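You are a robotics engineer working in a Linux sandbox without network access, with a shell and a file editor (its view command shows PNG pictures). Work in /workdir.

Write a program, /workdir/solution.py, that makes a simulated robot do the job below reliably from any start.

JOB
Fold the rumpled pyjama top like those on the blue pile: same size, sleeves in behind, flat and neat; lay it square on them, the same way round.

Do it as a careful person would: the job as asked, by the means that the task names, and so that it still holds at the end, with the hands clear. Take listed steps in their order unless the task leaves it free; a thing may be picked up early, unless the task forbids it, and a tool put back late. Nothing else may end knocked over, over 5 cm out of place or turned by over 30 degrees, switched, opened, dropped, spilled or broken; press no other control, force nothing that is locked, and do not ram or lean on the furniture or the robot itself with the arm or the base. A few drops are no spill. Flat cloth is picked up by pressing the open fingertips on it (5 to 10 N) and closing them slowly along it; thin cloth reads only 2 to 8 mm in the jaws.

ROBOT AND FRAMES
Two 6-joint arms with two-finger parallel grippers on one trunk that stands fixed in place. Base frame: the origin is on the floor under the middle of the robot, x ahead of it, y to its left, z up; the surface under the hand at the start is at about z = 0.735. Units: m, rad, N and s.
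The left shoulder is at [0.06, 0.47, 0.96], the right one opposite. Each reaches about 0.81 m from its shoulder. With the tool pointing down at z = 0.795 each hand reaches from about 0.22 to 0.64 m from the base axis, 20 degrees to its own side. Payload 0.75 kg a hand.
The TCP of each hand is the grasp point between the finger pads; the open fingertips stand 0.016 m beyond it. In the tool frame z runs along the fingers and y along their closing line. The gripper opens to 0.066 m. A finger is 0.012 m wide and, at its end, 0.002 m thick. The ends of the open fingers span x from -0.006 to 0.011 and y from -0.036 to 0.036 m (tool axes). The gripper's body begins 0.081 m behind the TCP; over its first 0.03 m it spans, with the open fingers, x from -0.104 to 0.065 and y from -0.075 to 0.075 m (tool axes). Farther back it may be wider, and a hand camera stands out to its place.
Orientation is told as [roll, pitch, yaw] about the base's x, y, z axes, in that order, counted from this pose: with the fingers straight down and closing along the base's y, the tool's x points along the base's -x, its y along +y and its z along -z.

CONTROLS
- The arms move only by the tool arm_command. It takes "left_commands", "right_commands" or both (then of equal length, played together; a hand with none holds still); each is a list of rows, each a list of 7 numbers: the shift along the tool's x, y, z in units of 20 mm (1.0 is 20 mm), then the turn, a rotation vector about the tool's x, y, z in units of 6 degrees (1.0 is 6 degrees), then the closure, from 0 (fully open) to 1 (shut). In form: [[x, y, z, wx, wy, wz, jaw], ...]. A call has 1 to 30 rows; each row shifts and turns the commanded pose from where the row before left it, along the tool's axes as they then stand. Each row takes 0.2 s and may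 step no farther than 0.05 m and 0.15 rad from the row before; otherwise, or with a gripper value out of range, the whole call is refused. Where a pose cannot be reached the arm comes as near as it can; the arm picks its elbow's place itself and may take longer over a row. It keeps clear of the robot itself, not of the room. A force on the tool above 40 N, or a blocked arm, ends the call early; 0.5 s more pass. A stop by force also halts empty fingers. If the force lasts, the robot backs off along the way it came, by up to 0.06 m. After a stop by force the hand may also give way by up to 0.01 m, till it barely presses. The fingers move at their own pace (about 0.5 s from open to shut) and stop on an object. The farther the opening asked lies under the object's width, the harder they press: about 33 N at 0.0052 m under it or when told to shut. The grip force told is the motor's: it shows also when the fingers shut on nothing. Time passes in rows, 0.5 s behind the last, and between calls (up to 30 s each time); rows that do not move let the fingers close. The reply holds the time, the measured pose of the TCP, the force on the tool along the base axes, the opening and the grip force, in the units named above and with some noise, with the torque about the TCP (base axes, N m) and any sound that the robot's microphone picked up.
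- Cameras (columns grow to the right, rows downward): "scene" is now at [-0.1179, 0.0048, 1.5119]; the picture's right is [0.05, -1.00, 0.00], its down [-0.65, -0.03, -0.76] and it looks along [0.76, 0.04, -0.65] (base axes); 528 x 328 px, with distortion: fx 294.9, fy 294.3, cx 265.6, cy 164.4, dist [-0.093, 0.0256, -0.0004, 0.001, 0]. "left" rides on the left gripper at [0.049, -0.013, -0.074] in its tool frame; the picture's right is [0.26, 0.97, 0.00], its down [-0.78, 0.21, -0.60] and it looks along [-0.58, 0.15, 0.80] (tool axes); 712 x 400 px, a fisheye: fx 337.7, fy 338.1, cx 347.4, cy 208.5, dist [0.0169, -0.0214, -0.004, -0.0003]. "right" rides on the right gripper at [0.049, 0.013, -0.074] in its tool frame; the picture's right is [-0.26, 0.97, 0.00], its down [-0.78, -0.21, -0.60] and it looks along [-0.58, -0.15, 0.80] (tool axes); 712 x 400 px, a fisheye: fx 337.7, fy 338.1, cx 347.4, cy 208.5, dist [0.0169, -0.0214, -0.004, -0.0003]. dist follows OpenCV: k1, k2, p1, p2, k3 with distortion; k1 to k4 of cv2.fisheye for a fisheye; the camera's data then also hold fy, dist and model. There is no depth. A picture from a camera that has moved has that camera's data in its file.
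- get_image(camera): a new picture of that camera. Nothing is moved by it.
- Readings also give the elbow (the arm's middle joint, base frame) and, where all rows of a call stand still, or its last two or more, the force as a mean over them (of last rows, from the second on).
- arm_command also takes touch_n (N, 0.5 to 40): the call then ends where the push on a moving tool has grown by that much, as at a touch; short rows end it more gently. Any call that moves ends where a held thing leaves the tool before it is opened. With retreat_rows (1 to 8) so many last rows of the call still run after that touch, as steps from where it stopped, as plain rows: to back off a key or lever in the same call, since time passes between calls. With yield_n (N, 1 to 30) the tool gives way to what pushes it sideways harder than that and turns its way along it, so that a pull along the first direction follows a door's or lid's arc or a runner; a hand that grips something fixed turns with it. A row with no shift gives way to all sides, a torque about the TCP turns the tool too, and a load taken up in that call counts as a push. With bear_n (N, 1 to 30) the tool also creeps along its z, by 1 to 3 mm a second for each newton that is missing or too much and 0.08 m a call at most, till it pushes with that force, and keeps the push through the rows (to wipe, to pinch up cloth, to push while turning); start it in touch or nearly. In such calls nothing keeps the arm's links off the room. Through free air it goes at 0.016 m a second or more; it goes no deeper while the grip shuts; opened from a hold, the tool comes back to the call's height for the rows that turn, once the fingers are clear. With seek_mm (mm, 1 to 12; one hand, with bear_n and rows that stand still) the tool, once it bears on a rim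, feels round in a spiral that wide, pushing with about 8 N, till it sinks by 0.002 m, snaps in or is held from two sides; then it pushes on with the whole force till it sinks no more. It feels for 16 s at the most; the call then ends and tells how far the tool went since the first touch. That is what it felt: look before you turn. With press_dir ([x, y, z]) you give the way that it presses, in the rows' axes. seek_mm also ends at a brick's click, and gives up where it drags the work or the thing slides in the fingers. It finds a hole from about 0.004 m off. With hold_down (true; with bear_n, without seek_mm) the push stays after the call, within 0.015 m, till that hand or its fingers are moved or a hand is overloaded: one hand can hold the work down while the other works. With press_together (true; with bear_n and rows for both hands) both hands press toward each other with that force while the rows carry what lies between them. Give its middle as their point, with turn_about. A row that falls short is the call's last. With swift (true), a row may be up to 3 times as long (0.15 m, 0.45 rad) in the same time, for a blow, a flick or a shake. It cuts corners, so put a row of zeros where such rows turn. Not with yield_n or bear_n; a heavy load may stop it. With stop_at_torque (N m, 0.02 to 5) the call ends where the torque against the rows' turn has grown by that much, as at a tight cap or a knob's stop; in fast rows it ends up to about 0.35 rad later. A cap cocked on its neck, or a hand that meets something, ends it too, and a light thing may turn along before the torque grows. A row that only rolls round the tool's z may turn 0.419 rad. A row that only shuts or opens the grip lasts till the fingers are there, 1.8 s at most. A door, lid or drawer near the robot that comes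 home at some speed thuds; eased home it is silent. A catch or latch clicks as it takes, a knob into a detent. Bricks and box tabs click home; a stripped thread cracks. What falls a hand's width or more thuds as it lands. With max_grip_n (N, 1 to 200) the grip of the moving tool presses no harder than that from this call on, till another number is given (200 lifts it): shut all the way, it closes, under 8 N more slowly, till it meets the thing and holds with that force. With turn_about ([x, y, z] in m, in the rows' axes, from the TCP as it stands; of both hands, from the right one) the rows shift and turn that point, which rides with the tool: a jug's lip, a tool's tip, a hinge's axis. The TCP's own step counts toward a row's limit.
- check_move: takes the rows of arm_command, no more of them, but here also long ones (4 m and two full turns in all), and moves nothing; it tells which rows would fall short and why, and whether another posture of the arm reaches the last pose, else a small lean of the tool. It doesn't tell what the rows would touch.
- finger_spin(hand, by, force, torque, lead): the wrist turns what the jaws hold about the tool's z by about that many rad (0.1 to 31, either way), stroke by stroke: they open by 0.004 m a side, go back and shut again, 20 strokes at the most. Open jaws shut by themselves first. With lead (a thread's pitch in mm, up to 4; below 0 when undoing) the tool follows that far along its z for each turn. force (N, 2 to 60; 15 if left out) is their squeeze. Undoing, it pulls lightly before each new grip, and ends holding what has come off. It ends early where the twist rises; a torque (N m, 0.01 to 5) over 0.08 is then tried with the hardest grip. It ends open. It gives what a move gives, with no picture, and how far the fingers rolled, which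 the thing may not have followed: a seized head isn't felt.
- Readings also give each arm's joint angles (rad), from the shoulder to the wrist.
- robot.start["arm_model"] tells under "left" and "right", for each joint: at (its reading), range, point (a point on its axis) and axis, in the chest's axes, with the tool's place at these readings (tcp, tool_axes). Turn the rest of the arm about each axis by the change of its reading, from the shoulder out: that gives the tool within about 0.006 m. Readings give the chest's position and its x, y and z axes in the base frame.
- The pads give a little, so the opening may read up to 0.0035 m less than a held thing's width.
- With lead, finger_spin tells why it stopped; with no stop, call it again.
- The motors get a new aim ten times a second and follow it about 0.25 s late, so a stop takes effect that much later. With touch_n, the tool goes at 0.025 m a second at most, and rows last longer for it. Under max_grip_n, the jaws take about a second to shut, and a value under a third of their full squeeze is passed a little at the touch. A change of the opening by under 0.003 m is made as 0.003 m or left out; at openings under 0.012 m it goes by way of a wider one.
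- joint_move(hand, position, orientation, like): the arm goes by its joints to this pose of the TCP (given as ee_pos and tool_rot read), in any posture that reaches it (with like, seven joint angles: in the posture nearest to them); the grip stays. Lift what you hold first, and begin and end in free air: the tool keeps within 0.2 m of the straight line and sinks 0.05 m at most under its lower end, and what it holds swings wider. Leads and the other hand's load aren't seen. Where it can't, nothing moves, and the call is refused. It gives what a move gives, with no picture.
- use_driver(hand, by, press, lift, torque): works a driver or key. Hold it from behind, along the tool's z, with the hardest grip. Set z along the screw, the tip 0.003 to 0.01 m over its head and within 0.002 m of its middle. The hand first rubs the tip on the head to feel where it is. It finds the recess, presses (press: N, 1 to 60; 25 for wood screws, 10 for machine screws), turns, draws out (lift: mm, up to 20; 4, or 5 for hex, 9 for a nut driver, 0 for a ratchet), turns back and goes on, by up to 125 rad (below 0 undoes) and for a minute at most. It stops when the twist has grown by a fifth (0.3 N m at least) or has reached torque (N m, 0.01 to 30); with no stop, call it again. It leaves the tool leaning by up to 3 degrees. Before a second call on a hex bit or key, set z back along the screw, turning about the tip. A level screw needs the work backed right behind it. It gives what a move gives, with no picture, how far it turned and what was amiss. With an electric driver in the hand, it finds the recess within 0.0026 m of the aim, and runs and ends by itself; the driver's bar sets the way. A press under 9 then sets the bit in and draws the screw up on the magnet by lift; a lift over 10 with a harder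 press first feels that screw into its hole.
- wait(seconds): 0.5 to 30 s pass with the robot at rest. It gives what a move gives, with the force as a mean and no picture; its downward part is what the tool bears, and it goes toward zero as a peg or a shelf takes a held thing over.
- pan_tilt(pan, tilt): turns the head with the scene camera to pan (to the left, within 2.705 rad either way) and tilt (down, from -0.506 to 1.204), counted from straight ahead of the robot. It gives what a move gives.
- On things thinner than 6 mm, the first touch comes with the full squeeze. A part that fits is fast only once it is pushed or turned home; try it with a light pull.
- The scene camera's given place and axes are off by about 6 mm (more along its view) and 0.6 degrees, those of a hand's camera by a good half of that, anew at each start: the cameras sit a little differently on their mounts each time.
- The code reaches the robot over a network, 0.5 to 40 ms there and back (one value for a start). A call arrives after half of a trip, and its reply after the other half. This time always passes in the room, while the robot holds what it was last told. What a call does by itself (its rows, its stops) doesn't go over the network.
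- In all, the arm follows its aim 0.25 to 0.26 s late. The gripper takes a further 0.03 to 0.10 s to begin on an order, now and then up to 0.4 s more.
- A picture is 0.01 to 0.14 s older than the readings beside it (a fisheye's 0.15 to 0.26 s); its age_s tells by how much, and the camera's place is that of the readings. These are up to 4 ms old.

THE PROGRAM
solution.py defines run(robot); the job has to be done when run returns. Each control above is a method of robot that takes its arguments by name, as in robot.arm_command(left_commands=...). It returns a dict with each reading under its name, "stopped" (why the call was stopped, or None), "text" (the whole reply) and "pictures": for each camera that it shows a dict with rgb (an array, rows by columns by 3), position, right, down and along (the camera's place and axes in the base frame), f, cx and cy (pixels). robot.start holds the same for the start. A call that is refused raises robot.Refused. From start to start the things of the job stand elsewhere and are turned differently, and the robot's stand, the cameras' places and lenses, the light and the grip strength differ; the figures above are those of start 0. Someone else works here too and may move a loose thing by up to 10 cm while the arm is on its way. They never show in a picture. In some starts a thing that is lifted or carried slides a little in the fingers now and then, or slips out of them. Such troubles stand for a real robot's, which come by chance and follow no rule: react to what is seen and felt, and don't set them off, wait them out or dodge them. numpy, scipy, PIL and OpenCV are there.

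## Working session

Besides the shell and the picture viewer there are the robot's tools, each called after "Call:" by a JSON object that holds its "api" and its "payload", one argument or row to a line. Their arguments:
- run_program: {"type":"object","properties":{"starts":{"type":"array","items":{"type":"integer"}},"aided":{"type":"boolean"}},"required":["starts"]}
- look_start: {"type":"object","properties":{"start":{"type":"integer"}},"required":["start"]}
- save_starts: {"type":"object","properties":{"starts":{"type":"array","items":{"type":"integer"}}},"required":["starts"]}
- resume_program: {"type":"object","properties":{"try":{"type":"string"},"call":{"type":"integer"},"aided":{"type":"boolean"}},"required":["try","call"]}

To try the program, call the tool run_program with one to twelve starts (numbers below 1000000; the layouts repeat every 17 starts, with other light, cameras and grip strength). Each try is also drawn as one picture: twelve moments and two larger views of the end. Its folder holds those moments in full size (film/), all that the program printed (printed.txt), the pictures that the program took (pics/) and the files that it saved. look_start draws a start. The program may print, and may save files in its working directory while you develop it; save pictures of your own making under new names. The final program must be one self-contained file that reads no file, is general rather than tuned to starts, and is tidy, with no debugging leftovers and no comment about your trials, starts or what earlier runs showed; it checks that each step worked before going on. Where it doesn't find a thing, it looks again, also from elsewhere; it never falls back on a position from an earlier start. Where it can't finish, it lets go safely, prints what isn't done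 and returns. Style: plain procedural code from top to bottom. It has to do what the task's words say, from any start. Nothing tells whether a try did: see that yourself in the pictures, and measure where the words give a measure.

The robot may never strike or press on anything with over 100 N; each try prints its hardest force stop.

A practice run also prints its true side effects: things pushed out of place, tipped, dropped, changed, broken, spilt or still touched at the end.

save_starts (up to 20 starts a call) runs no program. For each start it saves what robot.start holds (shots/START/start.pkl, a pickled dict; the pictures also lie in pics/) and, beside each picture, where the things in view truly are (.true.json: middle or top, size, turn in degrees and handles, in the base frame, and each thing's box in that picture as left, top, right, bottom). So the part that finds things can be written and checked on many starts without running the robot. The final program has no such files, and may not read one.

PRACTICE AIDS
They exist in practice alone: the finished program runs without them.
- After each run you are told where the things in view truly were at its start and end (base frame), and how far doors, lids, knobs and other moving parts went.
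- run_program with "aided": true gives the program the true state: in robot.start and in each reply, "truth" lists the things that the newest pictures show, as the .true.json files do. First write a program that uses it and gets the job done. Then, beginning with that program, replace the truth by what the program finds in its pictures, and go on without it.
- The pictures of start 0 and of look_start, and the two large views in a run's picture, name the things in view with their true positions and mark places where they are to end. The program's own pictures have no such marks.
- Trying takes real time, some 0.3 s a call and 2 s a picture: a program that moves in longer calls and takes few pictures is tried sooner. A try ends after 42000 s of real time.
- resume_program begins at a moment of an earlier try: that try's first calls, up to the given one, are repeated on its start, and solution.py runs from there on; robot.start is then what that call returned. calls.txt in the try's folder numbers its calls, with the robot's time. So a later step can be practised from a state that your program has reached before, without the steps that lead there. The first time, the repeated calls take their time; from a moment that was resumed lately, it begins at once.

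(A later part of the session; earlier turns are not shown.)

```bash
cd /workdir/dev; cat p2_table.py p2_zfit.py
```

```text
# ---------------------------------------------------------------- the table and the pile

PILE_SIZE = np.array([0.229, 0.189])    # along and across a folded top
SEEN_SIZE = np.array([0.212, 0.177])    # the same between the edges that the camera makes out
NECKLINE = 0.012                        # from the tips of the collar to the mean of that edge
OUTLINE_STEPS = np.outer([0.06, 0.075, 0.06, 0.075], np.linspace(-1, 1, 7))
PILE_TOP = TABLE_Z + 0.042
THICKNESS = 0.013                       # of the freshly folded top


def pile_top():
    return PILE_TOP + THICKNESS * state["stacked"]


def table_picture(pan=0.1):
    turn_head(pan, 0.85)
    return picture("scene")


def cloth_map(pic, z):
    """Where the plane at height z looks blue, prints and creases included."""
    points = map_points(z)
    blue = sample(pic, blueness(pic), points)
    sure = ndimage.binary_opening(blue > 0.72, np.ones((3, 3))) & (MAP_XY[..., 0] > state.get("edge", 0.0) - 0.03)
    mask = ndimage.binary_dilation(sure, iterations=6, mask=blue > 0.52)
    holes, count = ndimage.label(ndimage.binary_fill_holes(mask) & ~mask)
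    small = np.bincount(holes.ravel()) < 0.007 / CELL ** 2
    return mask | (small[holes] & (holes > 0)), blue


def print_map(mask, blue):
    """The pale print within the cloth."""
    return ndimage.binary_erosion(mask, iterations=5) & (blue < 0.62)


def find_front_edge(pic):
    red, _, light = (sample(pic, layer, map_points(TABLE_Z))[:, 140:330] for layer in hues(pic))
    bare = (np.abs(red - state["cast"]["scene"][0]) < 0.2) & (light > 0.5 * np.median(light))
    return MAP_X[np.argmax(bare.mean(axis=1) > 0.5)]


def box_coordinates(centre, angle, points=MAP_XY):
    offset = points - centre
    return offset @ direction(angle), offset @ direction(angle + np.pi / 2)


def beyond_folded_top(along, across):
    return np.maximum(np.abs(along) - PILE_SIZE[0] / 2, np.abs(across) - PILE_SIZE[1] / 2)


def find_pile(pic, near=None):
    """Middle of the pile's top and the heading of its collar: a blue rectangle with the print on one half."""
    mask, blue = cloth_map(pic, pile_top())
    layers = [layer[::2, ::2].astype(np.float32) for layer in (mask, print_map(mask, blue))]
    grid = np.stack(np.meshgrid(*[np.arange(-45, 46) * 2 * CELL] * 2, indexing="ij"), axis=-1)
    best = (-np.inf,)
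    angles, allowed = np.radians(np.arange(0, 360, 5)), 1.0
    if near:
        angles = near["angle"] + np.radians(np.arange(-30, 31, 1.5))
        allowed = np.linalg.norm(MAP_XY[::2, ::2] - near["centre"], axis=-1) < 0.12
    for angle in angles:
        along, across = box_coordinates(0.0, angle, grid)
        outside = beyond_folded_top(along, across)
        rim, band = (outside < 0) & (outside > -0.025), (outside > 0.008) & (outside < 0.03)
        spot = np.abs(along + 0.05) + np.abs(across) < 0.05
        kernels = rim / rim.sum() - band / band.sum(), spot / spot.sum()
        score = allowed * sum(cv2.filter2D(layer, -1, kernel.astype(np.float32), borderType=cv2.BORDER_CONSTANT)
                              for layer, kernel in zip(layers, kernels))
        row, column = np.unravel_index(score.argmax(), score.shape)
        best = max(best, (score.max(), MAP_X[2 * row], MAP_Y[2 * column], wrap(angle)))
    return {"score": best[0], "centre": np.array(best[1:3]), "angle": best[3]}


def way_out(mask, inner, angle):
    """How far it is from a spot on the cloth to its outline, along a heading."""
    along, across = box_coordinates(inner, angle, MAP_XY[mask])
    return np.median([np.max(along[np.abs(across - way) < 0.003], initial=-0.1) for way in np.linspace(-0.012, 0.012, 5)])


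def outline_of(pic, box, top):
    """How far the pile and what lies on it reach from the box's middle lines: toward the collar, left, back and right."""
    mask = cloth_map(pic, top - 0.004)[0] & cloth_map(pic, TABLE_Z + 0.012)[0]
    labels, _ = ndimage.label(ndimage.binary_opening(mask, np.ones((3, 3))))
    mask = mask & (labels == labels.flat[np.linalg.norm(MAP_XY - box["centre"], axis=-1).argmin()])
    return np.array([[way_out(mask, box["centre"] + step * direction(angle + np.pi / 2), angle) for step in steps]
                     for angle, steps in zip(box["angle"] + np.arange(4) * np.pi / 2, OUTLINE_STEPS)])


def fitted_to_outline(pic, pile):
    """The pile's place taken from its edges, where these are all in view."""
    for _ in range(2):
        reach = outline_of(pic, pile, pile_top())
        ahead, left, back, right = reach.mean(axis=1)
        size = np.array([ahead + back + NECKLINE, left + right])
        if (np.abs(size - SEEN_SIZE) > 0.03).any():
            break
        turn = np.mean([np.polyfit(steps, side, 1)[0] for steps, side in zip(OUTLINE_STEPS[1:], reach[1:])])
        shift = (ahead + NECKLINE - back) * direction(pile["angle"]) + (left - right) * direction(pile["angle"] + np.pi / 2)
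        pile = dict(pile, centre=pile["centre"] + shift / 2, angle=pile["angle"] - turn, size=size)
    return pile


def pile_shadow(pic, pile, z, margin):
    """The part of the plane at height z that the pile hides from the camera."""
    hidden = np.zeros(MAP_XY.shape[:2], bool)
    eye = pic["position"]
    for level in np.linspace(TABLE_Z, pile_top(), 4):
        seen = eye[:2] + (MAP_XY - eye[:2]) * (eye[2] - level) / (eye[2] - z)
        hidden |= beyond_folded_top(*box_coordinates(pile["centre"], pile["angle"], seen)) < margin
    return hidden


def find_right_limit(pic):
    """The left end of the small things that stand to the right: they differ sharply from their surroundings."""
    light = np.clip(sample(pic, hues(pic)[2], map_points(TABLE_Z)), 0, 255).astype(np.uint8)
    around = cv2.medianBlur(light, 21).astype(float)
    busy = ndimage.uniform_filter((np.abs(light - around) > 0.2 * around).astype(float), 7) > 0.3
    busy &= ~ndimage.binary_dilation(cloth_map(pic, TABLE_Z)[0], iterations=12)
    busy &= (np.abs(MAP_XY[..., 0] - state["edge"] - 0.22) < 0.2) & (MAP_XY[..., 1] < 0)
    return max(MAP_XY[busy][:, 1], default=MAP_Y[0])


def locate_pile(pic):
    """Look for the pile near its last place, then anywhere; True if it was found."""
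    for near in (state["pile"], None):
        pile = find_pile(pic, near)
        note('pile', pile)
        if pile["score"] > 0.8:
            state["pile"] = fitted_to_outline(pic, pile)
            note('fine', state["pile"])
            return True
    return False


def view_of(pic, thickness=0.004):
    """The outline of the loose top in a picture of the table, and its print; None if it doesn't show."""
    z = TABLE_Z + 0.001 + thickness / 2
    mask, blue = cloth_map(pic, TABLE_Z + thickness)
    mask &= cloth_map(pic, TABLE_Z + 0.002)[0]
    hidden = pile_shadow(pic, state["pile"], z, 0.012)
    mask = largest(ndimage.binary_opening(mask & ~hidden, np.ones((3, 3))))
    if mask.sum() * CELL ** 2 < 0.008:
        return None
    return {"pic": pic, "mask": mask, "print": print_map(mask, blue), "hidden": hidden, "z": z}


def survey(thickness=0.004):
    """With the hands out of the way, find the pile, the free lane beside it and the loose top."""
    park()
    for pan in (0.1, 0.4, -0.2):
        pic = table_picture(pan)
        first = remounted(state.setdefault("first_picture", pic), state["mount"])
        state["edge"] = max(find_front_edge(first), CHEST_FRONT)
        view = (locate_pile(pic) or state["pile"]) and view_of(pic, thickness)
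        if view:
            corners = PILE_SIZE / 2 * [[1, 1], [1, -1], [-1, 1], [-1, -1]] @ direction(np.pi / 2 - state["pile"]["angle"])
            state["lane"] = (find_right_limit(first), state["pile"]["centre"][1] + corners.min())
            return view
    return None


# ---------------------------------------------------------------- the shape of the top

LENGTH, BODY, FOLD_LINE = 0.42, 0.155, 0.087      # BODY and FOLD_LINE are counted from the middle
COLLAR_RIGHT = -np.pi / 2
NEAR, FAR = -1, 1       # the sides of a top whose collar points to the right
PRINT_SPOT = (0.0, -0.152)
# One half of the outline, as (to the left, toward the collar) from the nape, with the name of the stretch before it.
OPEN_SHAPE = [((0.0, 0.0), ""), ((0.03, 0.002), "neck"), ((0.05, 0.012), "neck"), ((0.065, 0.0), "neck"),
              ((0.145, -0.036), "shoulder"), ((0.245, -0.098), "sleeve"), ((0.193, -0.178), "sleeve"),
              ((BODY, -0.165), "sleeve"), ((BODY, -LENGTH), "side"), ((0.0, -LENGTH), "hem")]
STRIP_SHAPE = OPEN_SHAPE[:4] + [((FOLD_LINE, -0.014), "shoulder"), ((FOLD_LINE, -LENGTH), "side"), ((0.0, -LENGTH), "hem")]


def on_top(fit, points):
    """Table positions of points given as (to the left, toward the collar) from the nape."""
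    axes = np.stack([direction(fit["angle"] + np.pi / 2), direction(fit["angle"])])
    return fit["nape"] + (np.asarray(points) * fit["scale"]) @ axes


def in_top(fit, points):
    along, across = box_coordinates(fit["nape"], fit["angle"], points)
    return np.stack([across, along], axis=-1) / fit["scale"]


def lookup(layer, points):
    cells = (np.asarray(points) - MAP_XY[0, 0]) / CELL
    return ndimage.map_coordinates(np.asarray(layer, float), np.moveaxis(cells, -1, 0), order=1, mode="nearest")


def depth_in(mask):
    """The distance from the outline: above 0 inside, below 0 outside."""
    return CELL * ndimage.gaussian_filter(ndimage.distance_transform_edt(mask) - ndimage.distance_transform_edt(~mask), 1)


def half_shape(side, folded):
    return STRIP_SHAPE if side in folded else OPEN_SHAPE


def outline_samples(folded):
    """Points along the outline of a top with these sides folded in, their outward normals and their (name, side)."""
    points, normals, names = [], [], []
    for side in (1, -1):
        shape = half_shape(side, folded)
        for (start, _), (end, name) in zip(shape, shape[1:]):
            edge = np.subtract(end, start)
            count = int(np.ceil(np.linalg.norm(edge) / 0.008))
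            for share in (np.arange(count) + 0.5) / count:
                points.append((start + share * edge) * [side, 1])
                normals.append(unit([-edge[1], edge[0]]) * [side, 1])
                names.append((name, side))
    return np.array(points), np.array(normals), names


def rough_fits(mask, folded, angles):
    """The best place of the shape for each angle, as (score, angle, nape)."""
    polygon = [(side * a, b + 0.2) for side in (1, -1) for (a, b), _ in half_shape(side, folded)[::side]]
    image, step = mask[::2, ::2].astype(np.float32), 2 * CELL
    for angle in angles:
        corners = on_top({"nape": 0.0, "angle": angle, "scale": 1.0}, polygon) / step + 75
        inside = cv2.fillPoly(np.zeros((151, 151), np.uint8), [np.round(corners[:, ::-1]).astype(np.int32)], 1)
        depth = ndimage.distance_transform_edt(inside) - ndimage.distance_transform_edt(1 - inside)
        kernel = np.clip(depth / 2, -1, 1) * np.clip(2 - np.abs(depth) / 3, 0, 1) + 0.3 * inside
        score = cv2.filter2D(image, -1, kernel.astype(np.float32), borderType=cv2.BORDER_CONSTANT)
        row, column = np.unravel_index(score.argmax(), score.shape)
        yield score.max(), angle, MAP_XY[2 * row, 2 * column] + 0.2 * direction(angle)


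def fit_top(mask, folded, near_angle, leeway=0.53):
    """Where the top lies, and for each (name, side) how much of that stretch of its outline shows."""
    angles = near_angle + np.arange(-leeway, leeway, 0.088)
    depth = depth_in(mask)
    points, normals, names = outline_samples(folded)

    def as_fit(values):
        return {"nape": values[:2], "angle": values[2], "scale": 1 + [0.02, 0.06] * np.tanh(values[3:])}

    def showing(values, tolerance):
        inner, rim, outer = (lookup(depth, on_top(as_fit(values), points + way * normals)) for way in (-0.008, 0, 0.008))
        return (np.abs(rim) < tolerance) & (inner - outer > 0.009)

    fits = []
    for _, angle, nape in sorted(rough_fits(mask, folded, angles), key=lambda fit: -fit[0])[:6]:
        values = np.array([*nape, angle, 0.0, 0.0])
        for tolerance in (0.02, 0.012, 0.008):
            rim = points[showing(values, tolerance)]
            values = optimize.least_squares(
                lambda v: np.hstack([lookup(depth, on_top(as_fit(v), rim)) / 0.004, 2 * v[3:]]),
                values, loss="soft_l1", x_scale=[0.01, 0.01, 0.05, 1, 1], max_nfev=15).x
        shown = showing(values, np.array([0.022 if name == "side" else 0.013 for name, _ in names]))
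        parts = {part: np.mean([seen for seen, name in zip(shown, names) if name == part]) for part in set(names)}
        fits.append(dict(as_fit(values), score=showing(values, 0.008).mean(), shows=parts, folded=folded))
    return max(fits, key=lambda fit: fit["score"])


def tip_of(mask, way):
    """The cloth's farthest point in a direction, and the middle of the cloth around that point."""
    cloth = MAP_XY[mask]
    tip = cloth[np.argmax(cloth @ way)]
    return tip, cloth[np.linalg.norm(cloth - tip, axis=1) < 0.045].mean(axis=0)


def face_up(view, fit):
    near = np.linalg.norm(in_top(fit, MAP_XY[view["print"]]) - PRINT_SPOT, axis=1) < 0.05
    return near.sum() * CELL ** 2 > 0.0004
```

```bash
cd /workdir/dev; cat p3_air.py p4_pinch.py
```

```text
# ---------------------------------------------------------------- shaking out the heap

REACHING = tilted(1.25)
DIAGONAL = 0.495        # from a cuff to the opposite corner of the hem


def hang_pose(hand, z):
    return np.array([0.4, 0.05 if hand == "left" else -0.1, z]), tilted(1.4)


def ready_pose(hand, z):
    return np.array([0.38, SIDE[hand] * 0.16, z]), tilted(1.1), 0.0


def grab(hand, spot, z):
    """Shut the fingers on loose cloth with their tips at this height and lift it a little; True if they hold it."""
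    point = at(spot, z + FINGERTIP[2])
    angles = within_reach(hand, point + 0.05 * UP, tilted(0.0))[1]
    follow({hand: (point + 0.13 * UP, angles)}, {hand: (point + 0.03 * UP, angles)}, {hand: (point, angles)})
    set_jaws([hand], 0.35, 0.7, 1.0)
    rise([hand], 0.15)
    if not holding(hand):
        set_jaws([hand], 0.0)
    return holding(hand)


def pick_heap():
    """Take a shallow hold in the middle of whatever lies there; the hand that has it, or None."""
    for height in (0.027, 0.01, 0.001):
        view = survey(0.006 + height)
        if view is None:
            continue
        depth = ndimage.distance_transform_edt(view["mask"])
        spot = MAP_XY[np.unravel_index(depth.argmax(), depth.shape)]
        hand = "left" if np.linalg.norm(spot - SHOULDER["left"][:2]) < 0.7 or spot[1] > 0 else "right"
        if grab(hand, spot, TABLE_Z + height):
            return hand
    return None


def before_pile(pic, points, margin):
    """Which points the camera sees with the pile behind them."""
    eye, pile = pic["position"], state["pile"]
    behind = eye[:2] + (points - eye)[..., :2] * (eye[2] - PILE_TOP) / np.maximum(eye[2] - points[..., 2:], 0.001)
    return beyond_folded_top(*box_coordinates(pile["centre"], pile["angle"], behind)) < margin


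def lowest_in_scene(holder):
    """Roughly where the lower end of what hangs from the hand is; None if nothing shows."""
    turn_head(0.0, 0.52)
    pic = picture("scene")
    drop, aside = np.meshgrid(np.arange(0, 0.66, 0.002), np.arange(-0.14, 0.14, 0.002), indexing="ij")
    grid = measured(holder)[0] + np.dstack([np.zeros(drop.shape), aside, -drop])
    blue = ndimage.binary_closing(sample(pic, cloth_pixels(pic), grid) > 0.5, iterations=4)
    labels, _ = ndimage.label(blue & ~before_pile(pic, grid, 0.06))
    upper = labels[20:80]
    if not upper.any():
        return None
    cloth = labels == np.bincount(upper[upper > 0]).argmax()
    last = np.flatnonzero(cloth.any(axis=1))[-1]
    return at(grid[last - 3:last + 1][cloth[last - 3:last + 1]].mean(axis=0), grid[last, 0, 2])


def lowest_from_hand(hand, tip, back, under, width, height):
    """Point the fingers at the tip, or so far under it; the camera's place, and the lowest cloth in a window there."""
    point = tip
    for _ in range(3):
        point = tip - under * UP - back * tool_axes(hand, *within_reach(hand, point, REACHING))[:, 2]
    follow({hand: (at(point, max(point[2], 0.86)), REACHING, 0.0)}, rest=1)
    pic = picture(hand)
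    up, across = np.meshgrid(np.arange(-height, height, 0.001), np.arange(-width, width, 0.001), indexing="ij")
    grid = tip + up[..., None] * UP + across[..., None] * np.cross(UP, unit((tip - pic["position"]) * [1, 1, 0]))
    red, green, light = hues(pic)
    red, green = red - state["cast"][hand][0], green - state["cast"][hand][1]
    blue = ndimage.binary_opening((red > 0.42) & (green > 0.36 * red) & (light > 11), np.ones((5, 5)))
    labels, _ = ndimage.label((sample(pic, blue, grid) > 0.5) & ~before_pile(pic, grid, 0.13))
    cloth = (np.bincount(labels.ravel()) > 60)[labels] & (labels > 0)
    if not cloth.any():
        return pic["position"], None
    first = np.argmax(cloth.any(axis=1))
    low = cloth & (up < up[first, 0] + 0.012)
    labels, _ = ndimage.label(low)
    end = grid[labels == labels[first].max()]
    return pic["position"], at(end.mean(axis=0), grid[first, 0, 2])


def find_lowest(holder):
    """The lowest tip of what hangs from the holder, as the free hand sees it from above, from below and from close by."""
    hand, tip = OTHER[holder], lowest_in_scene(holder)
    if tip is None or not holding(holder):
        return None
    for _ in range(4):
        upper, seen = lowest_from_hand(hand, tip, 0.13, -0.005, 0.13, 0.1)
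        level, tip = tip[2], tip + 0.1 * UP if seen is None else seen
        if abs(tip[2] - level) < 0.025:
            break
    else:
        return None
    lower, seen = lowest_from_hand(hand, tip, 0.1, 0.06, 0.035, 0.055)
    if seen is not None:
        share = np.linalg.lstsq(np.column_stack([tip - upper, lower - seen]), lower - upper, rcond=None)[0][0]
        tip = upper + np.clip(share, 0.6, 1.55) * (tip - upper)
    seen = lowest_from_hand(hand, tip, 0.05, 0.01, 0.025, 0.03)[1]
    return tip if seen is None else seen


def hands_apart():
    return np.linalg.norm(measured("left")[0] - measured("right")[0])


def take_lowest(holder):
    """With the free hand, take the lowest tip of what hangs from the holder; the length between them, or None."""
    hand = OTHER[holder]
    for depth, beyond in ((0.024, -0.006), (0.03, -0.02), (0.036, 0.006)):
        state["reading"] = state["robot"].wait(seconds=1.0)
        tip = find_lowest(holder)
        if tip is None:
            return None
        grip = tip + depth * UP + beyond * measured(hand)[1][:, 2]
        take_bearings([hand])
        follow({hand: (grip - (depth + 0.016) * UP, REACHING)}, {hand: (grip, REACHING)}, step=0.03)
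        settle([hand])
        set_jaws([hand], 1.0)
        if holding(hand):
            return hands_apart()
        follow({hand: (grip - 0.05 * UP, REACHING, 0.0)}, {hand: ready_pose(hand, grip[2] - 0.03)})
    return None


def abreast(x, y, z, gap, tilt):
    """Both hands side by side, gap apart."""
    return {hand: (np.array([x, y + SIDE[hand] * gap / 2, z]), tilted(tilt)) for hand in HANDS}


def hand_over(giver, length):
    """Let go with one hand, so that the cloth swings down clear of the other and then hangs from it."""
    taker = OTHER[giver]
    follow(abreast(0.43, 0.0, 1.3, 0.85 * length, 1.3))
    set_jaws([giver], 0.0)
    follow({giver: (place(giver) + [-0.04, SIDE[giver] * 0.08, 0.0], angles_of(giver))},
           {giver: ready_pose(giver, 1.08), taker: hang_pose(taker, 1.5)})
    return taker


def let_go(hands=HANDS, back=0.0):
    """Open the hands, draw the fingers back along their length and rise."""
    set_jaws(hands, 0.5)
    if back:
        follow({hand: (place(hand) - back * measured(hand)[1][:, 2], angles_of(hand)) for hand in hands}, step=0.025)
    rise(hands, 0.09 - back)


def put_down():
    """Lower whatever the hands hold onto the free part of the table and let go."""
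    holders = [hand for hand in HANDS if holding(hand)]
    if holders:
        poses = abreast(state["edge"] + 0.2, np.mean(state["lane"]), TABLE_Z + 0.1,
                        min(hands_apart(), 0.3) * (len(holders) - 1), 0.5)
        follow({hand: (at(pose[0], max(place(hand)[2], 1.28)), tilted(1.0)) if hand in holders else parked(hand)
                for hand, pose in poses.items()}, {hand: poses[hand] for hand in holders})
        set_jaws(holders, 0.0)
        rise(holders, 0.12)


def hanging_widths():
    """How wide the top is a little below the hands that stretch it, and farther down."""
    pic, middle = table_picture(), (measured("left")[0] + measured("right")[0]) / 2
    drop, aside = np.meshgrid([0.11, 0.2], np.arange(-0.25, 0.25, 0.002), indexing="ij")
    lines = middle + np.dstack([np.full(drop.shape, 0.02), aside, -drop])
    widths = 0.002 * sample(pic, ndimage.binary_fill_holes(cloth_pixels(pic)), lines).sum(axis=1)
    note('hanging', *widths)
    return widths


def shake_out():
    """Hang the top from its lowest tips in turn till it hangs wide between two far ends; their distance, or None."""
    holder = pick_heap()
    if holder is None:
        return None
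    follow({holder: hang_pose(holder, 1.4), OTHER[holder]: ready_pose(OTHER[holder], 1.12)})
    for turn in range(6):
        length = take_lowest(holder)
        if length is None:
            break
        if length > 0.36 and turn:
            gap = min(length + 0.06, DIAGONAL)
            follow(abreast(0.5, -0.04, 1.22, gap, 1.2), rest=2)
            if hanging_widths()[1] > 0.145:
                return gap
        holder = hand_over(holder, length)
    put_down()
    return None


# ---------------------------------------------------------------- pinching cloth off the table

WIGGLE = 0.0012         # a row that only shuts the grip would wait for the fingers
PRESS_DRIFT = 0.003     # the soft arm gives way outward when it presses
APART = 0.12            # the lean that makes room for two hands close together
TWO_LAYERS, BOTH_HALVES = 0.0022, 0.0048    # the least that these read in the jaws, pinched into a ridge


def tip_pose(hand, spot, height, yaw, lean):
    """The pose that puts the fingertips at this height over the spot, leaning more than asked if it has to."""
    tips, lean = at(spot, TABLE_Z + height), np.array(lean, float)
    point = tips + FINGERTIP[2] * UP
    while (unit(lean) @ direction(arm_heading(hand, tips)) > 0.65 and np.linalg.norm(lean) < 0.75 + 2 * height
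           and posture(hand, point, *leaning(hand, tips, yaw, lean)[:2])[0] > WRIST_REACH):
        lean += 0.02 * unit(lean)
    angles = within_reach(hand, point, leaning(hand, tips, yaw, lean))[1]
    return tips - tool_axes(hand, tips, angles) @ FINGERTIP, angles


def plan_grip(hand, spot, closing, opening, leeway, facing=None, dip=0.0):
    """The most upright grip that closes along a heading, the fingertip on that side lower by the angle `dip`; or None."""
    point, radial = at(spot, TABLE_Z + 0.035), arm_heading(hand, spot)
    facing, least = (radial, 0.0) if facing is None else (facing, APART)
    grips = []
    for miss in np.linspace(-leeway, leeway, 11):
        yaw, out = facing + wrap(2 * (closing + miss + np.pi / 2 - facing)) / 2, direction(closing + miss)
        for pitch in np.arange(least, 0.75, 0.02) if np.cos(yaw - radial) > 0 else -np.arange(least, 0.55, 0.02):
            lean = pitch * direction(yaw) - dip * out
            angles = leaning(hand, point, yaw, lean)
            if posture(hand, point, *angles[:2])[0] < WRIST_REACH - 0.008 and abs(angles[2]) < MOST_ROLL:
                grips.append({"spot": np.array(spot), "yaw": yaw, "lean": lean, "out": out, "dip": dip,
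                              "opening": opening, "cost": pitch ** 2 + miss ** 2})
                break
    return min(grips, key=lambda grip: grip["cost"], default=None)


def plan_edge_grip(hand, inner, out, opening, leeway, facing=None, dip=0.0):
    """A grip with one fingertip on the inner spot and the other beyond the cloth's edge, toward the heading `out`."""
    grip = plan_grip(hand, inner + opening / 2 * direction(out), out, opening, leeway, facing, dip)
    return grip and dict(grip, spot=inner + opening / 2 * grip["out"], inner=inner)


def grip_pose(hand, grip, height, shift=0.0):
    return tip_pose(hand, grip["spot"] + shift, height, grip["yaw"], grip["lean"])


def find_again(pic, view, spot, expected=(0.0, 0.0), span=35):
    """How far from its place in the view a picture shows the cloth around a spot (within span mm of the expected)."""
    wide = np.stack(np.meshgrid(*[np.arange(-85 - span, 86 + span) * 0.001] * 2, indexing="ij"), axis=-1)
    near = wide[span:-span, span:-span]
    points = np.dstack([spot + expected + near, np.full(near.shape[:2], view["z"])])
    blue = sample(pic, blueness(pic), points)
    usable = (sample(pic, lit_pixels(pic), points) > 0.9) & (points[..., 0] > state["edge"] + 0.01)
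    usable &= lookup(ndimage.binary_dilation(view["hidden"], iterations=8), points[..., :2]) < 0.5
    seen = usable * ((blue > 0.6) * 1.0 - (blue < 0.25)) * np.exp(-(near ** 2).sum(axis=-1) / 0.08 ** 2)
    known = np.clip(lookup(depth_in(view["mask"]), spot + wide) / 0.004, -1, 1)
    shifts = wide[85:-85, 85:-85]
    score = cv2.matchTemplate(known.astype(np.float32), seen.astype(np.float32), cv2.TM_CCORR)
    score -= 300 * ((shifts / (0.001 * span)) ** 2).sum(axis=-1)
    best = np.unravel_index(score.argmax(), score.shape)
    return expected - shifts[best] if score[best] > 0.75 * np.abs(seen).sum() else None


def hover(grips, view):
    """Bring the hands over their spots and correct these with the hands' own cameras; False if the cloth has moved."""
    follow({hand: (*grip_pose(hand, grip, 0.13), closure(grip["opening"])) for hand, grip in grips.items()},
           {hand: grip_pose(hand, grip, 0.045) for hand, grip in grips.items()}, rest=1)
    for hand, grip in grips.items():
        grip["offset"] = find_again(picture(hand), view, grip["spot"])
        if grip["offset"] is None:
            return False
        add_sighting(view["pic"], at(grip["spot"], view["z"]), at(grip["spot"] + grip["offset"], view["z"]))
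        grip["spot"] = grip["spot"] + grip["offset"]
    take_bearings(grips)
    return True


def closing_pose(hand, grip, z, share):
    """The pose with this share of the opening left. To scoop, the inner fingertip stays and the outer one runs along the table."""
    scoop, half = grip.get("scoop", 0.0), grip["opening"] / 2
    dip = grip["dip"] + scoop * (1 - share)
    shift = -PRESS_DRIFT * direction(arm_heading(hand, grip["spot"])) - (scoop > 0) * (1 - share) * half * grip["out"]
    height = z - TABLE_Z - half * (grip["dip"] - share * dip)
    return tip_pose(hand, grip["spot"] + shift, height, grip["yaw"], grip["lean"] - (dip - grip["dip"]) * grip["out"])


def press_and_close(grips, z):
    """Set the open fingertips down on cloth at height z, press and close them slowly."""
    follow(*[{hand: (*closing_pose(hand, grip, z + height, 1.0), closure(grip["opening"])) for hand, grip in grips.items()}
             for height in (0.028, -0.001)], step=0.016)
    steps, force = (9, 5.0) if any("scoop" in grip for grip in grips.values()) else (6, 7.0)
    paths = {hand: [] for hand in grips}
    for row, share in enumerate([1.0] * 4 + [*np.linspace(1, 0.3 * 6 / steps, steps), 0.0]):
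        for hand, grip in grips.items():
            point, angles = closing_pose(hand, grip, z - 0.001, share)
            paths[hand].append((point + WIGGLE * measured(hand)[1][:, 0] * (share < 1 and row % 2), angles, closure(share * grip["opening"])))
    down = unit(sum(-measured(hand)[1][2] for hand in grips))
    if not play(paths, bear_n=force, press_dir=[float(v) for v in down]):
        if state["reading"]["stopped"] and len(grips) > 1:
            follow({hand: (place(hand) + 0.01 * UP, angles_of(hand), closure(grip["opening"])) for hand, grip in grips.items()})
        else:
            set_jaws(grips, 1.0)


def pinch(grips, view, wanted=TWO_LAYERS, needed=0.0006):
    """Pinch the cloth, once more where less than wanted is caught; let go and rise if it is still less than needed."""
    if None not in grips.values() and hover(grips, view):
        press_and_close(grips, view["z"])
        for hand, grip in grips.items():
            if not holding(hand, wanted):
                follow({hand: (place(hand) + 0.003 * UP, angles_of(hand), min(state["jaw"][hand], closure(0.015)))})
                press_and_close({hand: grip}, view["z"])
        if all(holding(hand, needed) for hand in grips):
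            for hand, grip in grips.items():
                grip["spot"] = (measured(hand)[0] + measured(hand)[1] @ FINGERTIP)[:2]
            return True
    let_go(grips)
    return False


def wipe_off(ways, length):
    """Open the leading finger away from the held ends and draw the other over them, which lays them out; then rise."""
    def pose(hand, ahead, up, opening):
        point, angles = within_reach(hand, place(hand) + at(ahead * ways[hand], up), angles_of(hand))
        slope = abs(tool_axes(hand, point, angles)[2, 1])
        return point + slope * (opening - 0.02) / 2 * UP, angles, closure(opening)
    follow(*[{hand: pose(hand, *step) for hand in ways}
             for step in ((0.002, 0.0, 0.02), (0.004, 0.0, 0.022), (0.026, 0.002, 0.05), (length, 0.012, 0.05))], step=0.014)
    rise(ways, 0.08)
```

```bash
cd /workdir/dev; cat p5_fold.py
```

```text
# ---------------------------------------------------------------- folding

HEM_SHORT = 0.022       # of the nape, where the hem is laid
HEM_INSET, SHOULDER_INSET = 0.026, 0.042
RIDGE = 0.009           # a fold comes to lie so much farther in than it was pinched
SIDE_INSET = 0.022
STRIP_WIDTH = {"left": 0.174, "right": 0.181}     # at the hem, which is to lie hidden, and at the sleeves
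OPENING = 0.05
SWEEP = [(0.47, 0.365, 1.1), (0.335, 0.28, 0.9)]  # way out, height and pitch: shallow, so that the lowest tip trails


def inside_corner(mask, start, end, aside, from_end, from_side):
    """The spot that lies so far within the cloth's outline toward the headings `end` and `aside`."""
    spot = start + (way_out(mask, start, aside) - from_side) * direction(aside)
    return spot + (way_out(mask, spot, end) - from_end) * direction(end)


def seam_grip(mask, fit):
    """The right hand's grip on the far shoulder's seam, where the fold line meets it."""
    spot, out = on_top(fit, (FOLD_LINE - 0.005, -0.05)), fit["angle"] + 0.25
    return plan_edge_grip("right", spot + (way_out(mask, spot, out) - 0.033) * direction(out), out, 0.043, 0.7)


def tip_grip(hand, mask, way):
    tip, inner = tip_of(mask, direction(way))
    return plan_edge_grip(hand, tip + 0.033 * unit(inner - tip), heading(tip - inner), 0.043, 1.5)


def hang_between(middle, gap):
    """Lift the top and stretch it crosswise; a function for the hands' poses from there on, or None if one has lost it."""
    front, turn = max(state["edge"] - 0.017, CHEST_FRONT), heading(place("left") - place("right"))
    yaws = {hand: heading(tool_axes(hand, *state["aim"][hand])[:, 1]) - turn for hand in HANDS}

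    def hold(way, height, pitch):
        x = min(front + way, 0.735)
        return {hand: tip_pose(hand, (x, middle + SIDE[hand] * gap / 2), height, yaws[hand], (pitch, 0.0)) for hand in HANDS}
    follow({hand: (at(place(hand), max(place(hand)[2], TABLE_Z + 0.115)), angles_of(hand)) for hand in HANDS},
           hold(0.27, 0.47, 1.0), rest=2)
    if all(holding(hand) for hand in HANDS):
        return hold
    put_down()
    return None


def lay_out(gap):
    """Draw the top onto the table and let go with one hand; that hand, or None."""
    hold = hang_between(state["lane"][0] + 0.01 + DIAGONAL / 2, gap)
    if hold is None:
        return None
    upper, lower = hanging_widths()
    hand = "left" if lower > 0.9 * upper else "right"       # at an even width it hangs from both sleeves
    follow(*[hold(*step) for step in SWEEP + [(0.07, 0.08, 0.3), (0.0, 0.058, 0.0)]])
    let_go([hand])
    park([hand])
    return hand


def draw_over(gap):
    """Draw the top onto the table by the held fold line: it lies turned over, with that side folded onto it."""
    hem = max(min(state["lane"][1] - 0.036, 0.14), state["lane"][0] + 0.048 + gap)
    hold = hang_between(hem - gap / 2, gap)
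    if hold is not None:
        note_view()
        follow(*[hold(*step) for step in SWEEP + [(0.095, 0.05, 0.42), (0.045, 0.018, 0.3)]])
        let_go()


def turn_over(view, fit):
    """Take both ends of the far fold line and turn the top over; False if the pinch failed."""
    across, closed = fit["angle"] + np.pi / 2, FAR in fit["folded"]
    spots = {"left": inside_corner(view["mask"], on_top(fit, (0.05, 0.05 - LENGTH)), fit["angle"] + np.pi, across, HEM_INSET,
                                   0.011 if closed else BODY - FOLD_LINE - RIDGE / 2),
             "right": on_top(fit, (FOLD_LINE + RIDGE - 0.02 * closed, -SHOULDER_INSET))}
    grips = {hand: plan_grip(hand, spot, across, OPENING, 1.5) for hand, spot in spots.items()}
    if not pinch(grips, view):
        return False
    draw_over(np.clip(np.linalg.norm(grips["left"]["spot"] - grips["right"]["spot"]) + 0.016, 0.36, 0.41))
    return True


def spread():
    """Lay the top out, changing one hold at a time, till the left hand has the hem and the right one a shoulder.

    True if it was then drawn onto the table with its collar to the right."""
    gap = shake_out()
    for _ in range(4):
        hand, gap = gap and lay_out(gap), None
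        for _ in range(2):
            view = hand and view_of(table_picture())
            if not view:
                break
            fit = fit_top(view["mask"], (), COLLAR_RIGHT + 0.47, 0.8)
            tell(fit)
            if hand == "right" and fit["score"] > 0.35 and min(fit["shows"][part, FAR] for part in ("shoulder", "sleeve")) > 0.55:
                if min(fit["shows"][part, FAR] for part in ("hem", "side")) > 0.6:
                    let_go(["left"])
                    return turn_over(view, fit)
                if pinch({hand: seam_grip(view["mask"], fit)}, view):
                    draw_over(0.385)
                    return True
            elif pinch({hand: tip_grip(hand, view["mask"], 0.6 if hand == "left" else -0.35)}, view):
                gap = min(hands_apart() + 0.025, DIAGONAL - 0.015)
                break
    put_down()
    return False


def fold_side(view, fit):
    """Fold the open side over the back, by its sleeve and its corner of the hem."""
    mask, out = view["mask"], fit["angle"] + np.pi / 2
    outward = direction(out)
    hem = inside_corner(mask, on_top(fit, (0.1, 0.03 - LENGTH)), fit["angle"] + np.pi, out, 0.02, 0.038)
    sleeve = on_top(fit, (0.18, -0.116))
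    sleeve += (way_out(mask, sleeve, out) - 0.032) * outward
    grips = {"left": plan_edge_grip("left", hem, out, OPENING, 0.6), "right": plan_edge_grip("right", sleeve, out - 0.25, OPENING, 0.6)}
    radius = {hand: way_out(mask, spot, out + np.pi) - STRIP_WIDTH[hand] + 0.002 * SIDE[hand]
              for hand, spot in zip(HANDS, (hem, sleeve))}
    note('radius', radius)
    if not pinch(grips, view):
        return False

    def over(share, rise, height, lean):
        return {hand: tip_pose(hand, grip["spot"] - share * (2 * radius[hand] + 0.02) * outward, rise * (radius[hand] + 0.025) + height,
                               grip["yaw"] - 2 * lean * wrap(heading(grip["out"]) - out), (1 - lean) * grip["lean"] + 0.5 * lean * outward)
                for hand, grip in grips.items()}
    follow(over(0.05, 0.45, 0.035, 0.0), over(0.45, 0.7, 0.03, 0.4), over(0.8, 0.3, 0.025, 0.9), over(1.0, 0.0, 0.02, 1.0), step=0.025)
    settle(HANDS)
    note_view(HANDS)
    let_go(back=0.05)
    return True


def fold_hem_over(view, fit):
    """Lift the hem by its corners, which draws the collar within reach, and lay it on the shoulders."""
    mask, along, end = view["mask"], direction(fit["angle"]), fit["angle"] + np.pi
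    middle, grips, depths = on_top(fit, (0.0, 0.04 - LENGTH)), {}, {"left": 0.038, "right": 0.029}
    for hand, slant, from_side in (("left", 0.0, SIDE_INSET), ("right", 0.78, 0.036)):
        inner = inside_corner(mask, middle, end, end - SIDE[hand] * np.pi / 2, depths[hand], from_side)
        grips[hand] = plan_edge_grip(hand, inner, end + slant, OPENING, 0.5, dip=0.1)
    if not pinch(grips, view):
        return False

    def hold(spots, way, height, share):
        poses, lean = {}, {"left": 0.25, "right": 0.65 - 0.3 * share}       # the lean keeps the hands apart
        for hand, grip in grips.items():
            spot = spots[hand] + way * along
            yaw = grip["yaw"] - 2 * share * wrap(heading(grip["out"]) - end)
            poses[hand] = tip_pose(hand, spot, height, yaw, (1 - share) * grip["lean"] + share * lean[hand] * direction(arm_heading(hand, spot)))
        return poses
    starts = {hand: grip["inner"] + grip["offset"] for hand, grip in grips.items()}
    follow(hold(starts, -0.02, 0.1, 0.2), hold(starts, -0.06, 0.215, 0.4), hold(starts, 0.07, 0.14, 0.6), step=0.035, rest=1)
    drawn = find_again(dict(view["pic"], rgb=picture("scene")["rgb"]), view, fit["nape"] - 0.02 * along, -0.145 * along, 70)
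    if drawn is None:
        drawn = -0.145 * along
    hem_middle = in_top(fit, middle + (way_out(mask, middle, end - np.pi / 2) - way_out(mask, middle, end + np.pi / 2)) / 2 * direction(end - np.pi / 2))[0]
    offset = np.mean([grip["offset"] for grip in grips.values()], axis=0)
    goals = {hand: on_top(fit, (in_top(fit, grip["inner"])[0] - hem_middle + 0.006 * SIDE[hand], -HEM_SHORT - depths[hand])) + drawn + offset
             for hand, grip in grips.items()}
    note('drawn', drawn, goals)
    take_bearings(HANDS)
    follow(hold(goals, -0.03, 0.09, 0.9), hold(goals, 0.003, 0.05, 1.0), hold(goals, 0.003, 0.027, 1.0), step=0.03)
    settle(HANDS)
    nape = fit["nape"] + drawn
    packet = cloth_map(dict(view["pic"], rgb=picture("scene")["rgb"]), TABLE_Z + 0.012)[0] & (np.linalg.norm(MAP_XY - nape, axis=-1) < 0.26)
    lack = 2 * way_out(packet, nape, end) - way_out(mask, fit["nape"], end) - 0.004
    note('lack', lack)
    if lack > 0.008:
        follow(hold(goals, 0.003 + min(lack, 0.035), 0.036, 1.0), hold(goals, 0.003 + min(lack, 0.035), 0.027, 1.0), step=0.02)
    note_view(HANDS)
    wipe_off({"left": along, "right": direction(fit["angle"] - 0.5)}, 0.066)
    return True
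```

```bash
cd /workdir/dev; cat p6_pile.py p8_begin.py; cat xt.py xv.py
```

```text
# ---------------------------------------------------------------- onto the pile

SCOOP_DEPTH = 0.063     # how much of the open end the fingers gather
PRINT_BACK = 0.05       # from the middle of a folded top to its print


def find_packet(mask, near_angle):
    """The rectangle around the folded top: its middle, its heading, its size and how well the top fills it."""
    cloth = MAP_XY[mask]
    boxes = []
    for angle in near_angle + np.radians(np.arange(-40, 41)):
        ends = np.percentile(np.stack(box_coordinates(0.0, angle, cloth)), [1, 99], axis=1)
        size = (ends[1] - ends[0]) / 0.98
        middle = ends.mean(axis=0) @ np.stack([direction(angle), direction(angle + np.pi / 2)])
        boxes.append({"centre": middle, "angle": angle, "size": size, "fill": len(cloth) * CELL ** 2 / size.prod()})
    return max(boxes, key=lambda box: box["fill"])


def print_centre(pic, box, z):
    """The middle of the pale print on a folded top that lies at height z; None if it doesn't show."""
    near = box["centre"] - PRINT_BACK * direction(box["angle"])
    grid = np.stack(np.meshgrid(*[np.arange(-100, 101) * 0.001] * 2, indexing="ij"), axis=-1)
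    points = np.dstack([near + grid, np.full(grid.shape[:2], z)])
    blue, light = sample(pic, blueness(pic), points), sample(pic, hues(pic)[2], points)
    if (blue > 0.7).mean() < 0.2:
        return None
    pale = (blue < 0.6) & (light > 1.15 * np.median(light[blue > 0.7]))
    labels, _ = ndimage.label(pale)
    pale &= ~np.isin(labels, np.hstack([labels[0], labels[-1], labels[:, 0], labels[:, -1]]))
    if pale.sum() < 700:
        return None
    corners = cv2.minAreaRect(np.argwhere(largest(ndimage.binary_closing(pale, iterations=4))).astype(np.float32))
    return near + (np.array(corners[0]) - 100) * 0.001


def still_there(box, z):
    """Whether a folded top still lies where it was seen, as far as the arm leaves it in view."""
    pic = picture("scene")
    along, across = box_coordinates(box["centre"], box["angle"])
    rim = (np.abs(beyond_folded_top(along, across) + 0.027) < 0.007) & (np.hypot(along + PRINT_BACK, across) > 0.065)
    rim &= sample(pic, lit_pixels(pic), map_points(z)) > 0.9
    bare = sample(pic, blueness(pic), map_points(z))[rim] < 0.25
    note('bare', bare.sum(), len(bare))
    return bare.sum() <= 0.12 * len(bare)


def out_of_place(box, goal, distance, angle):
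    return np.linalg.norm(box["centre"] - goal["centre"]) > distance or abs(wrap(box["angle"] - goal["angle"])) > angle


def slide(hand, box, top, goal):
    """Press the open fingertips on the middle of a flat thing and move it over the table; False if it has gone."""
    spot, turn = box["centre"], wrap(goal["angle"] - box["angle"])
    way = goal["centre"] - spot + 0.016 * unit(goal["centre"] - spot)       # the hand and the thing lag behind
    turn += 0.1 * np.tanh(turn / 0.1)
    yaw = (arm_heading(hand, spot) + arm_heading(hand, spot + way) - turn) / 2

    def pose(share, height):
        return (*tip_pose(hand, spot + share * way, top - TABLE_Z + height, yaw + share * turn, (0.0, 0.0)), 0.0)
    follow({hand: pose(0.0, 0.1)}, {hand: pose(0.0, 0.012)})
    found = still_there(box, top)
    if found:
        count = int(max(np.linalg.norm(way) / 0.02, abs(turn) / 0.09)) + 1
        shares = np.append(np.zeros(5), np.linspace(0, 1, min(count + 1, 25)))
        play({hand: [pose(share, 0.012) for share in shares]}, bear_n=14.0)
    rise([hand], 0.11)
    return found


def slide_pile(goal):
    moved = slide("left", state["pile"], pile_top(), goal)
    if moved:
        state["home"] = state["home"] or state["pile"]
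        state["pile"] = goal
    return moved


def return_pile():
    """Slide the pile back to where it stood; True if it is seen there."""
    for _ in range(4):
        park()
        seen = locate_pile(table_picture())
        if not state["home"] or not out_of_place(state["pile"], state["home"], 0.03, 0.3):
            state["home"] = None
            return seen
        slide_pile(state["home"])
    park()
    return False


def lift_packet(view, packet):
    """Scoop up both corners of the folded top's open end and lift it clear; the grips, or None."""
    end, grips = packet["angle"], {}
    for hand in HANDS:
        aside = end - SIDE[hand] * np.pi / 2
        inner = packet["centre"] + (packet["size"][0] / 2 - SCOOP_DEPTH) * direction(end)
        inner += (way_out(view["mask"], inner, aside) - SIDE_INSET) * direction(aside)
        grip = plan_edge_grip(hand, inner, end, FULL_OPENING, 0.3, SIDE[hand] * np.pi / 2, dip=0.2)
        grips[hand] = grip and dict(grip, scoop=0.25)
    if not pinch(grips, view, BOTH_HALVES, BOTH_HALVES):
        return None
    note_view(HANDS)
    way_back = [{hand: state["aim"][hand] for hand in HANDS}]
    for way, height in ((0.015, 0.07), (0.06, packet["size"][0] - SCOOP_DEPTH + 0.07)):
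        way_back.insert(0, {hand: grip_pose(hand, grip, height, -way * direction(end)) for hand, grip in grips.items()})
        follow(way_back[0], step=0.035)
        if not all(holding(hand, BOTH_HALVES) for hand in HANDS) or height < 0.1 and not still_there(state["pile"], PILE_TOP):
            follow(*way_back[1:], step=0.03)
            wipe_off({hand: direction(end) for hand in HANDS}, 0.066)
            return None
    return grips


def lay_on_pile(packet, grips):
    """Lower the hanging packet's fold onto the pile's and draw the rest over it, front up; again if it lies askew."""
    pile, hanging = state["pile"], packet["size"][0] - SCOOP_DEPTH
    pivot = pile["centre"] + (SEEN_SIZE[0] / 2 - 0.005 - SCOOP_DEPTH) * direction(pile["angle"])

    def over_pile(angle, way, height):
        poses = {}
        for hand, grip in grips.items():
            across = box_coordinates(packet["centre"], packet["angle"], grip["inner"])[1] - 0.003 * SIDE[hand]
            spot = pivot + grip["offset"] + way * direction(angle) - across * direction(angle + np.pi / 2)
            poses[hand] = tip_pose(hand, spot, PILE_TOP - TABLE_Z + height, grip["yaw"] + wrap(angle - packet["angle"] - np.pi),
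                                   0.03 * direction(arm_heading(hand, spot)) + APART * direction(angle - SIDE[hand] * np.pi / 2))
        return poses
    angle, arc = pile["angle"], [(0.005 - hanging, hanging + 0.005), (-0.13, 0.145), (-0.035, 0.05)]
    for attempt in range(3):
        follow(*[over_pile(angle, *step) for step in arc[::-1] if attempt],
               over_pile(angle, 0.01 - hanging, hanging + 0.05), step=0.03, rest=2)
        if not all(holding(hand) for hand in HANDS):
            put_down()
            return False
        settle(HANDS)
        note_view()
        follow(*[over_pile(angle, *step) for step in arc], over_pile(angle, -0.006, 0.022), step=0.025)
        settle(HANDS)
        over = np.maximum(outline_of(picture("scene"), pile, PILE_TOP + 0.02) - state["bare"], 0)
        askew = over[1, 4:].mean() - over[3, :3].mean()
        note('over', askew, str(np.round(over * 1000).astype(int).tolist()))
        if abs(askew) < 0.01:
            break
        angle += np.clip(askew / 0.2, -0.15, 0.15)
    wipe_off({hand: direction(angle) for hand in HANDS}, 0.085)
    return True


def lies_square():
    """Whether the top on the pile shows its print over the pile's own, and nothing of it sticks out."""
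    park()
    pic, pile = table_picture(), state["pile"]
    spot = print_centre(pic, pile, pile_top())
    over = outline_of(pic, pile, pile_top()) - state["bare"]
    stray = cloth_map(pic, pile_top())[0] & ~pile_shadow(pic, pile, pile_top(), 0.018)
    stray = ndimage.binary_opening(stray, np.ones((3, 3))).sum() * CELL ** 2
    note('square', spot is not None and np.array(box_coordinates(state["print"], pile["angle"], spot)), stray, str(np.round(over * 1000).astype(int).tolist()))
    inspect()
    if spot is None or (np.abs(box_coordinates(state["print"], pile["angle"], spot)) > [0.022, 0.035]).any():
        return False
    return stray < 0.0003 and over.max() < 0.022 and (over[1] + over[3, ::-1]).max() < 0.028


def take_off_pile():
    """Lift a badly laid top off the pile and put it down beside it."""
    hand = "right" if state["home"] else "left"
    for height in (0.007, 0.001):
        if grab(hand, state["pile"]["centre"], PILE_TOP + height):
            follow({hand: (at(place(hand), 1.25), tilted(1.0))})
            put_down()
            state["stacked"] = False
            return True
    return False


# ---------------------------------------------------------------- the job

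def begin(robot):
    state.clear()
    state.update(robot=robot, reading=robot.start, cast={}, aim={}, jaw={hand: 0.0 for hand in HANDS},
                 ways={hand: np.zeros(2) for hand in HANDS}, mount=np.zeros(6), sightings=[], pile=None, home=None, stacked=False)
    for hand in HANDS:
        aim_as_measured(hand)
    for camera, pic in robot.start["pictures"].items():
        learn_table_colour(dict(pic, camera=camera))


def widths_along(view, fit):
    spots = on_top(fit, [(0.0, -way) for way in (0.05, 0.13, 0.21, 0.3, 0.39)])
    return np.array([sum(way_out(view["mask"], spot, fit["angle"] + side * np.pi / 2) for side in (NEAR, FAR)) for spot in spots])


def is_neat_strip(view, fit):
    widths = widths_along(view, fit)
    note('widths', widths)
    return fit["score"] > 0.66 and widths[:3].min() > 0.16 and widths.min() > 0.145 and widths.max() < 0.2


def lies_flat(fit):
    return (fit["score"] > 0.72 and fit["scale"][1] > 0.955
            and all(share > (0.3 if name == "sleeve" else 0.55) for (name, _), share in fit["shows"].items()))


def fold():
    """Turn the spread top till it lies face down with one side folded in, fold in the other side and then the hem.

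    Returns the heading of its collar, or None."""
    folded, misses = (NEAR,), 0
    for _ in range(10):
        view = survey()
        if view is None or misses > 2:
            return None
        fit = fit_top(view["mask"], folded, COLLAR_RIGHT)
        tell(fit)
        if FAR in folded:
            if is_neat_strip(view, fit):
                if fold_hem_over(view, fit):
                    return fit["angle"]
                misses += 1
                continue
            if fit["score"] < 0.35:
                return None
        elif fit["score"] < 0.5 or fit["shows"]["shoulder", FAR] < 0.5:
            return None
        elif lies_flat(fit) and not face_up(view, fit):
            folded, misses = ((NEAR, FAR), misses) if fold_side(view, fit) else (folded, misses + 1)
            continue
        folded, misses = ((NEAR,), misses) if turn_over(view, fit) else (folded, misses + 1)
    return None


def stack(angle):
    """Bring the folded top and the pile side by side, where both hands reach them, and lay the one on the other."""
    for _ in range(8):
        view = survey(0.014)
        if view is None:
            return False
        packet = find_packet(view["mask"], angle)
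        if packet["fill"] < 0.88 or (np.abs(packet["size"] - [0.224, 0.18]) > 0.02).any():
            return False
        angle = packet["angle"]
        beside = {"centre": np.array([state["edge"] + 0.18, -0.135]), "angle": np.pi + 0.05}
        close = {"centre": np.array([state["edge"] + 0.145, 0.11]), "angle": 0.0}
        if out_of_place(packet, beside, 0.035, 0.25):
            if slide("right", packet, TABLE_Z + 0.01, beside):
                angle = beside["angle"]
        elif out_of_place(state["pile"], close, 0.035, 0.25):
            slide_pile(close)
        else:
            state["print"] = print_centre(view["pic"], state["pile"], PILE_TOP)
            state["bare"] = outline_of(view["pic"], state["pile"], PILE_TOP)
            grips = state["print"] is not None and lift_packet(view, packet)
            if grips:
                state["stacked"] = lay_on_pile(packet, grips)
                return state["stacked"]
    return False


def run(robot):
    begin(robot)
    done = False
    for attempt in range(V['attempts']):
        if state["stacked"] and not take_off_pile():
            break
        if state["home"]:
            return_pile()
        angle = fold() if spread() else None
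        done = angle is not None and stack(angle) and lies_square()
        if done or state['reading']['t'] > V['time']:
            break
    back = return_pile()
    if not done:
        print("Not done: the top does not lie neatly folded on the pile.")
    if not back:
        print("Not done: the pile is not seen back in its place.")


TRACE = ['pick_heap', 'lowest_from_hand', 'find_lowest', 'take_lowest', 'shake_out', 'lay_out', 'draw_over', 'spread', 'lift_packet', 'find_again', 'pinch', 'find_packet', 'turn_over', 'fold_side', 'fold_hem_over', 'lay_on_pile', 'slide', 'return_pile']
def note_view(hands=()):
    picture('scene')
    for h in hands: picture(h)
def tell(fit):
    note('fit', f"{fit['score']:.2f}", fit['nape'], round(np.degrees(fit['angle'])), fit['scale'], ' '.join(f'{k[0][:3]}{k[1]}:{v:.1f}' for k, v in sorted(fit['shows'].items())), 'lane', np.array(state['lane']), 'mount', state['mount'])
import os as _os
def ticket(variants):
    for k in range(100):
        try:
            _os.mkdir(f'/tmp/tickets/{k}'); break
        except FileExistsError: pass
        except Exception as e:
            print('ticket', e); k = 0; break
    print('variant', k, variants[k % len(variants)])
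    return variants[k % len(variants)]
def inspect():
    c = state['pile']['centre']
    p = at(c - 0.13 * direction(arm_heading('left', c)), 0.99)
    follow({'left': (p, tilted(0.0), 0.0)}, rest=1); picture('left')
    park()
V = dict(attempts=8, time=260)
```

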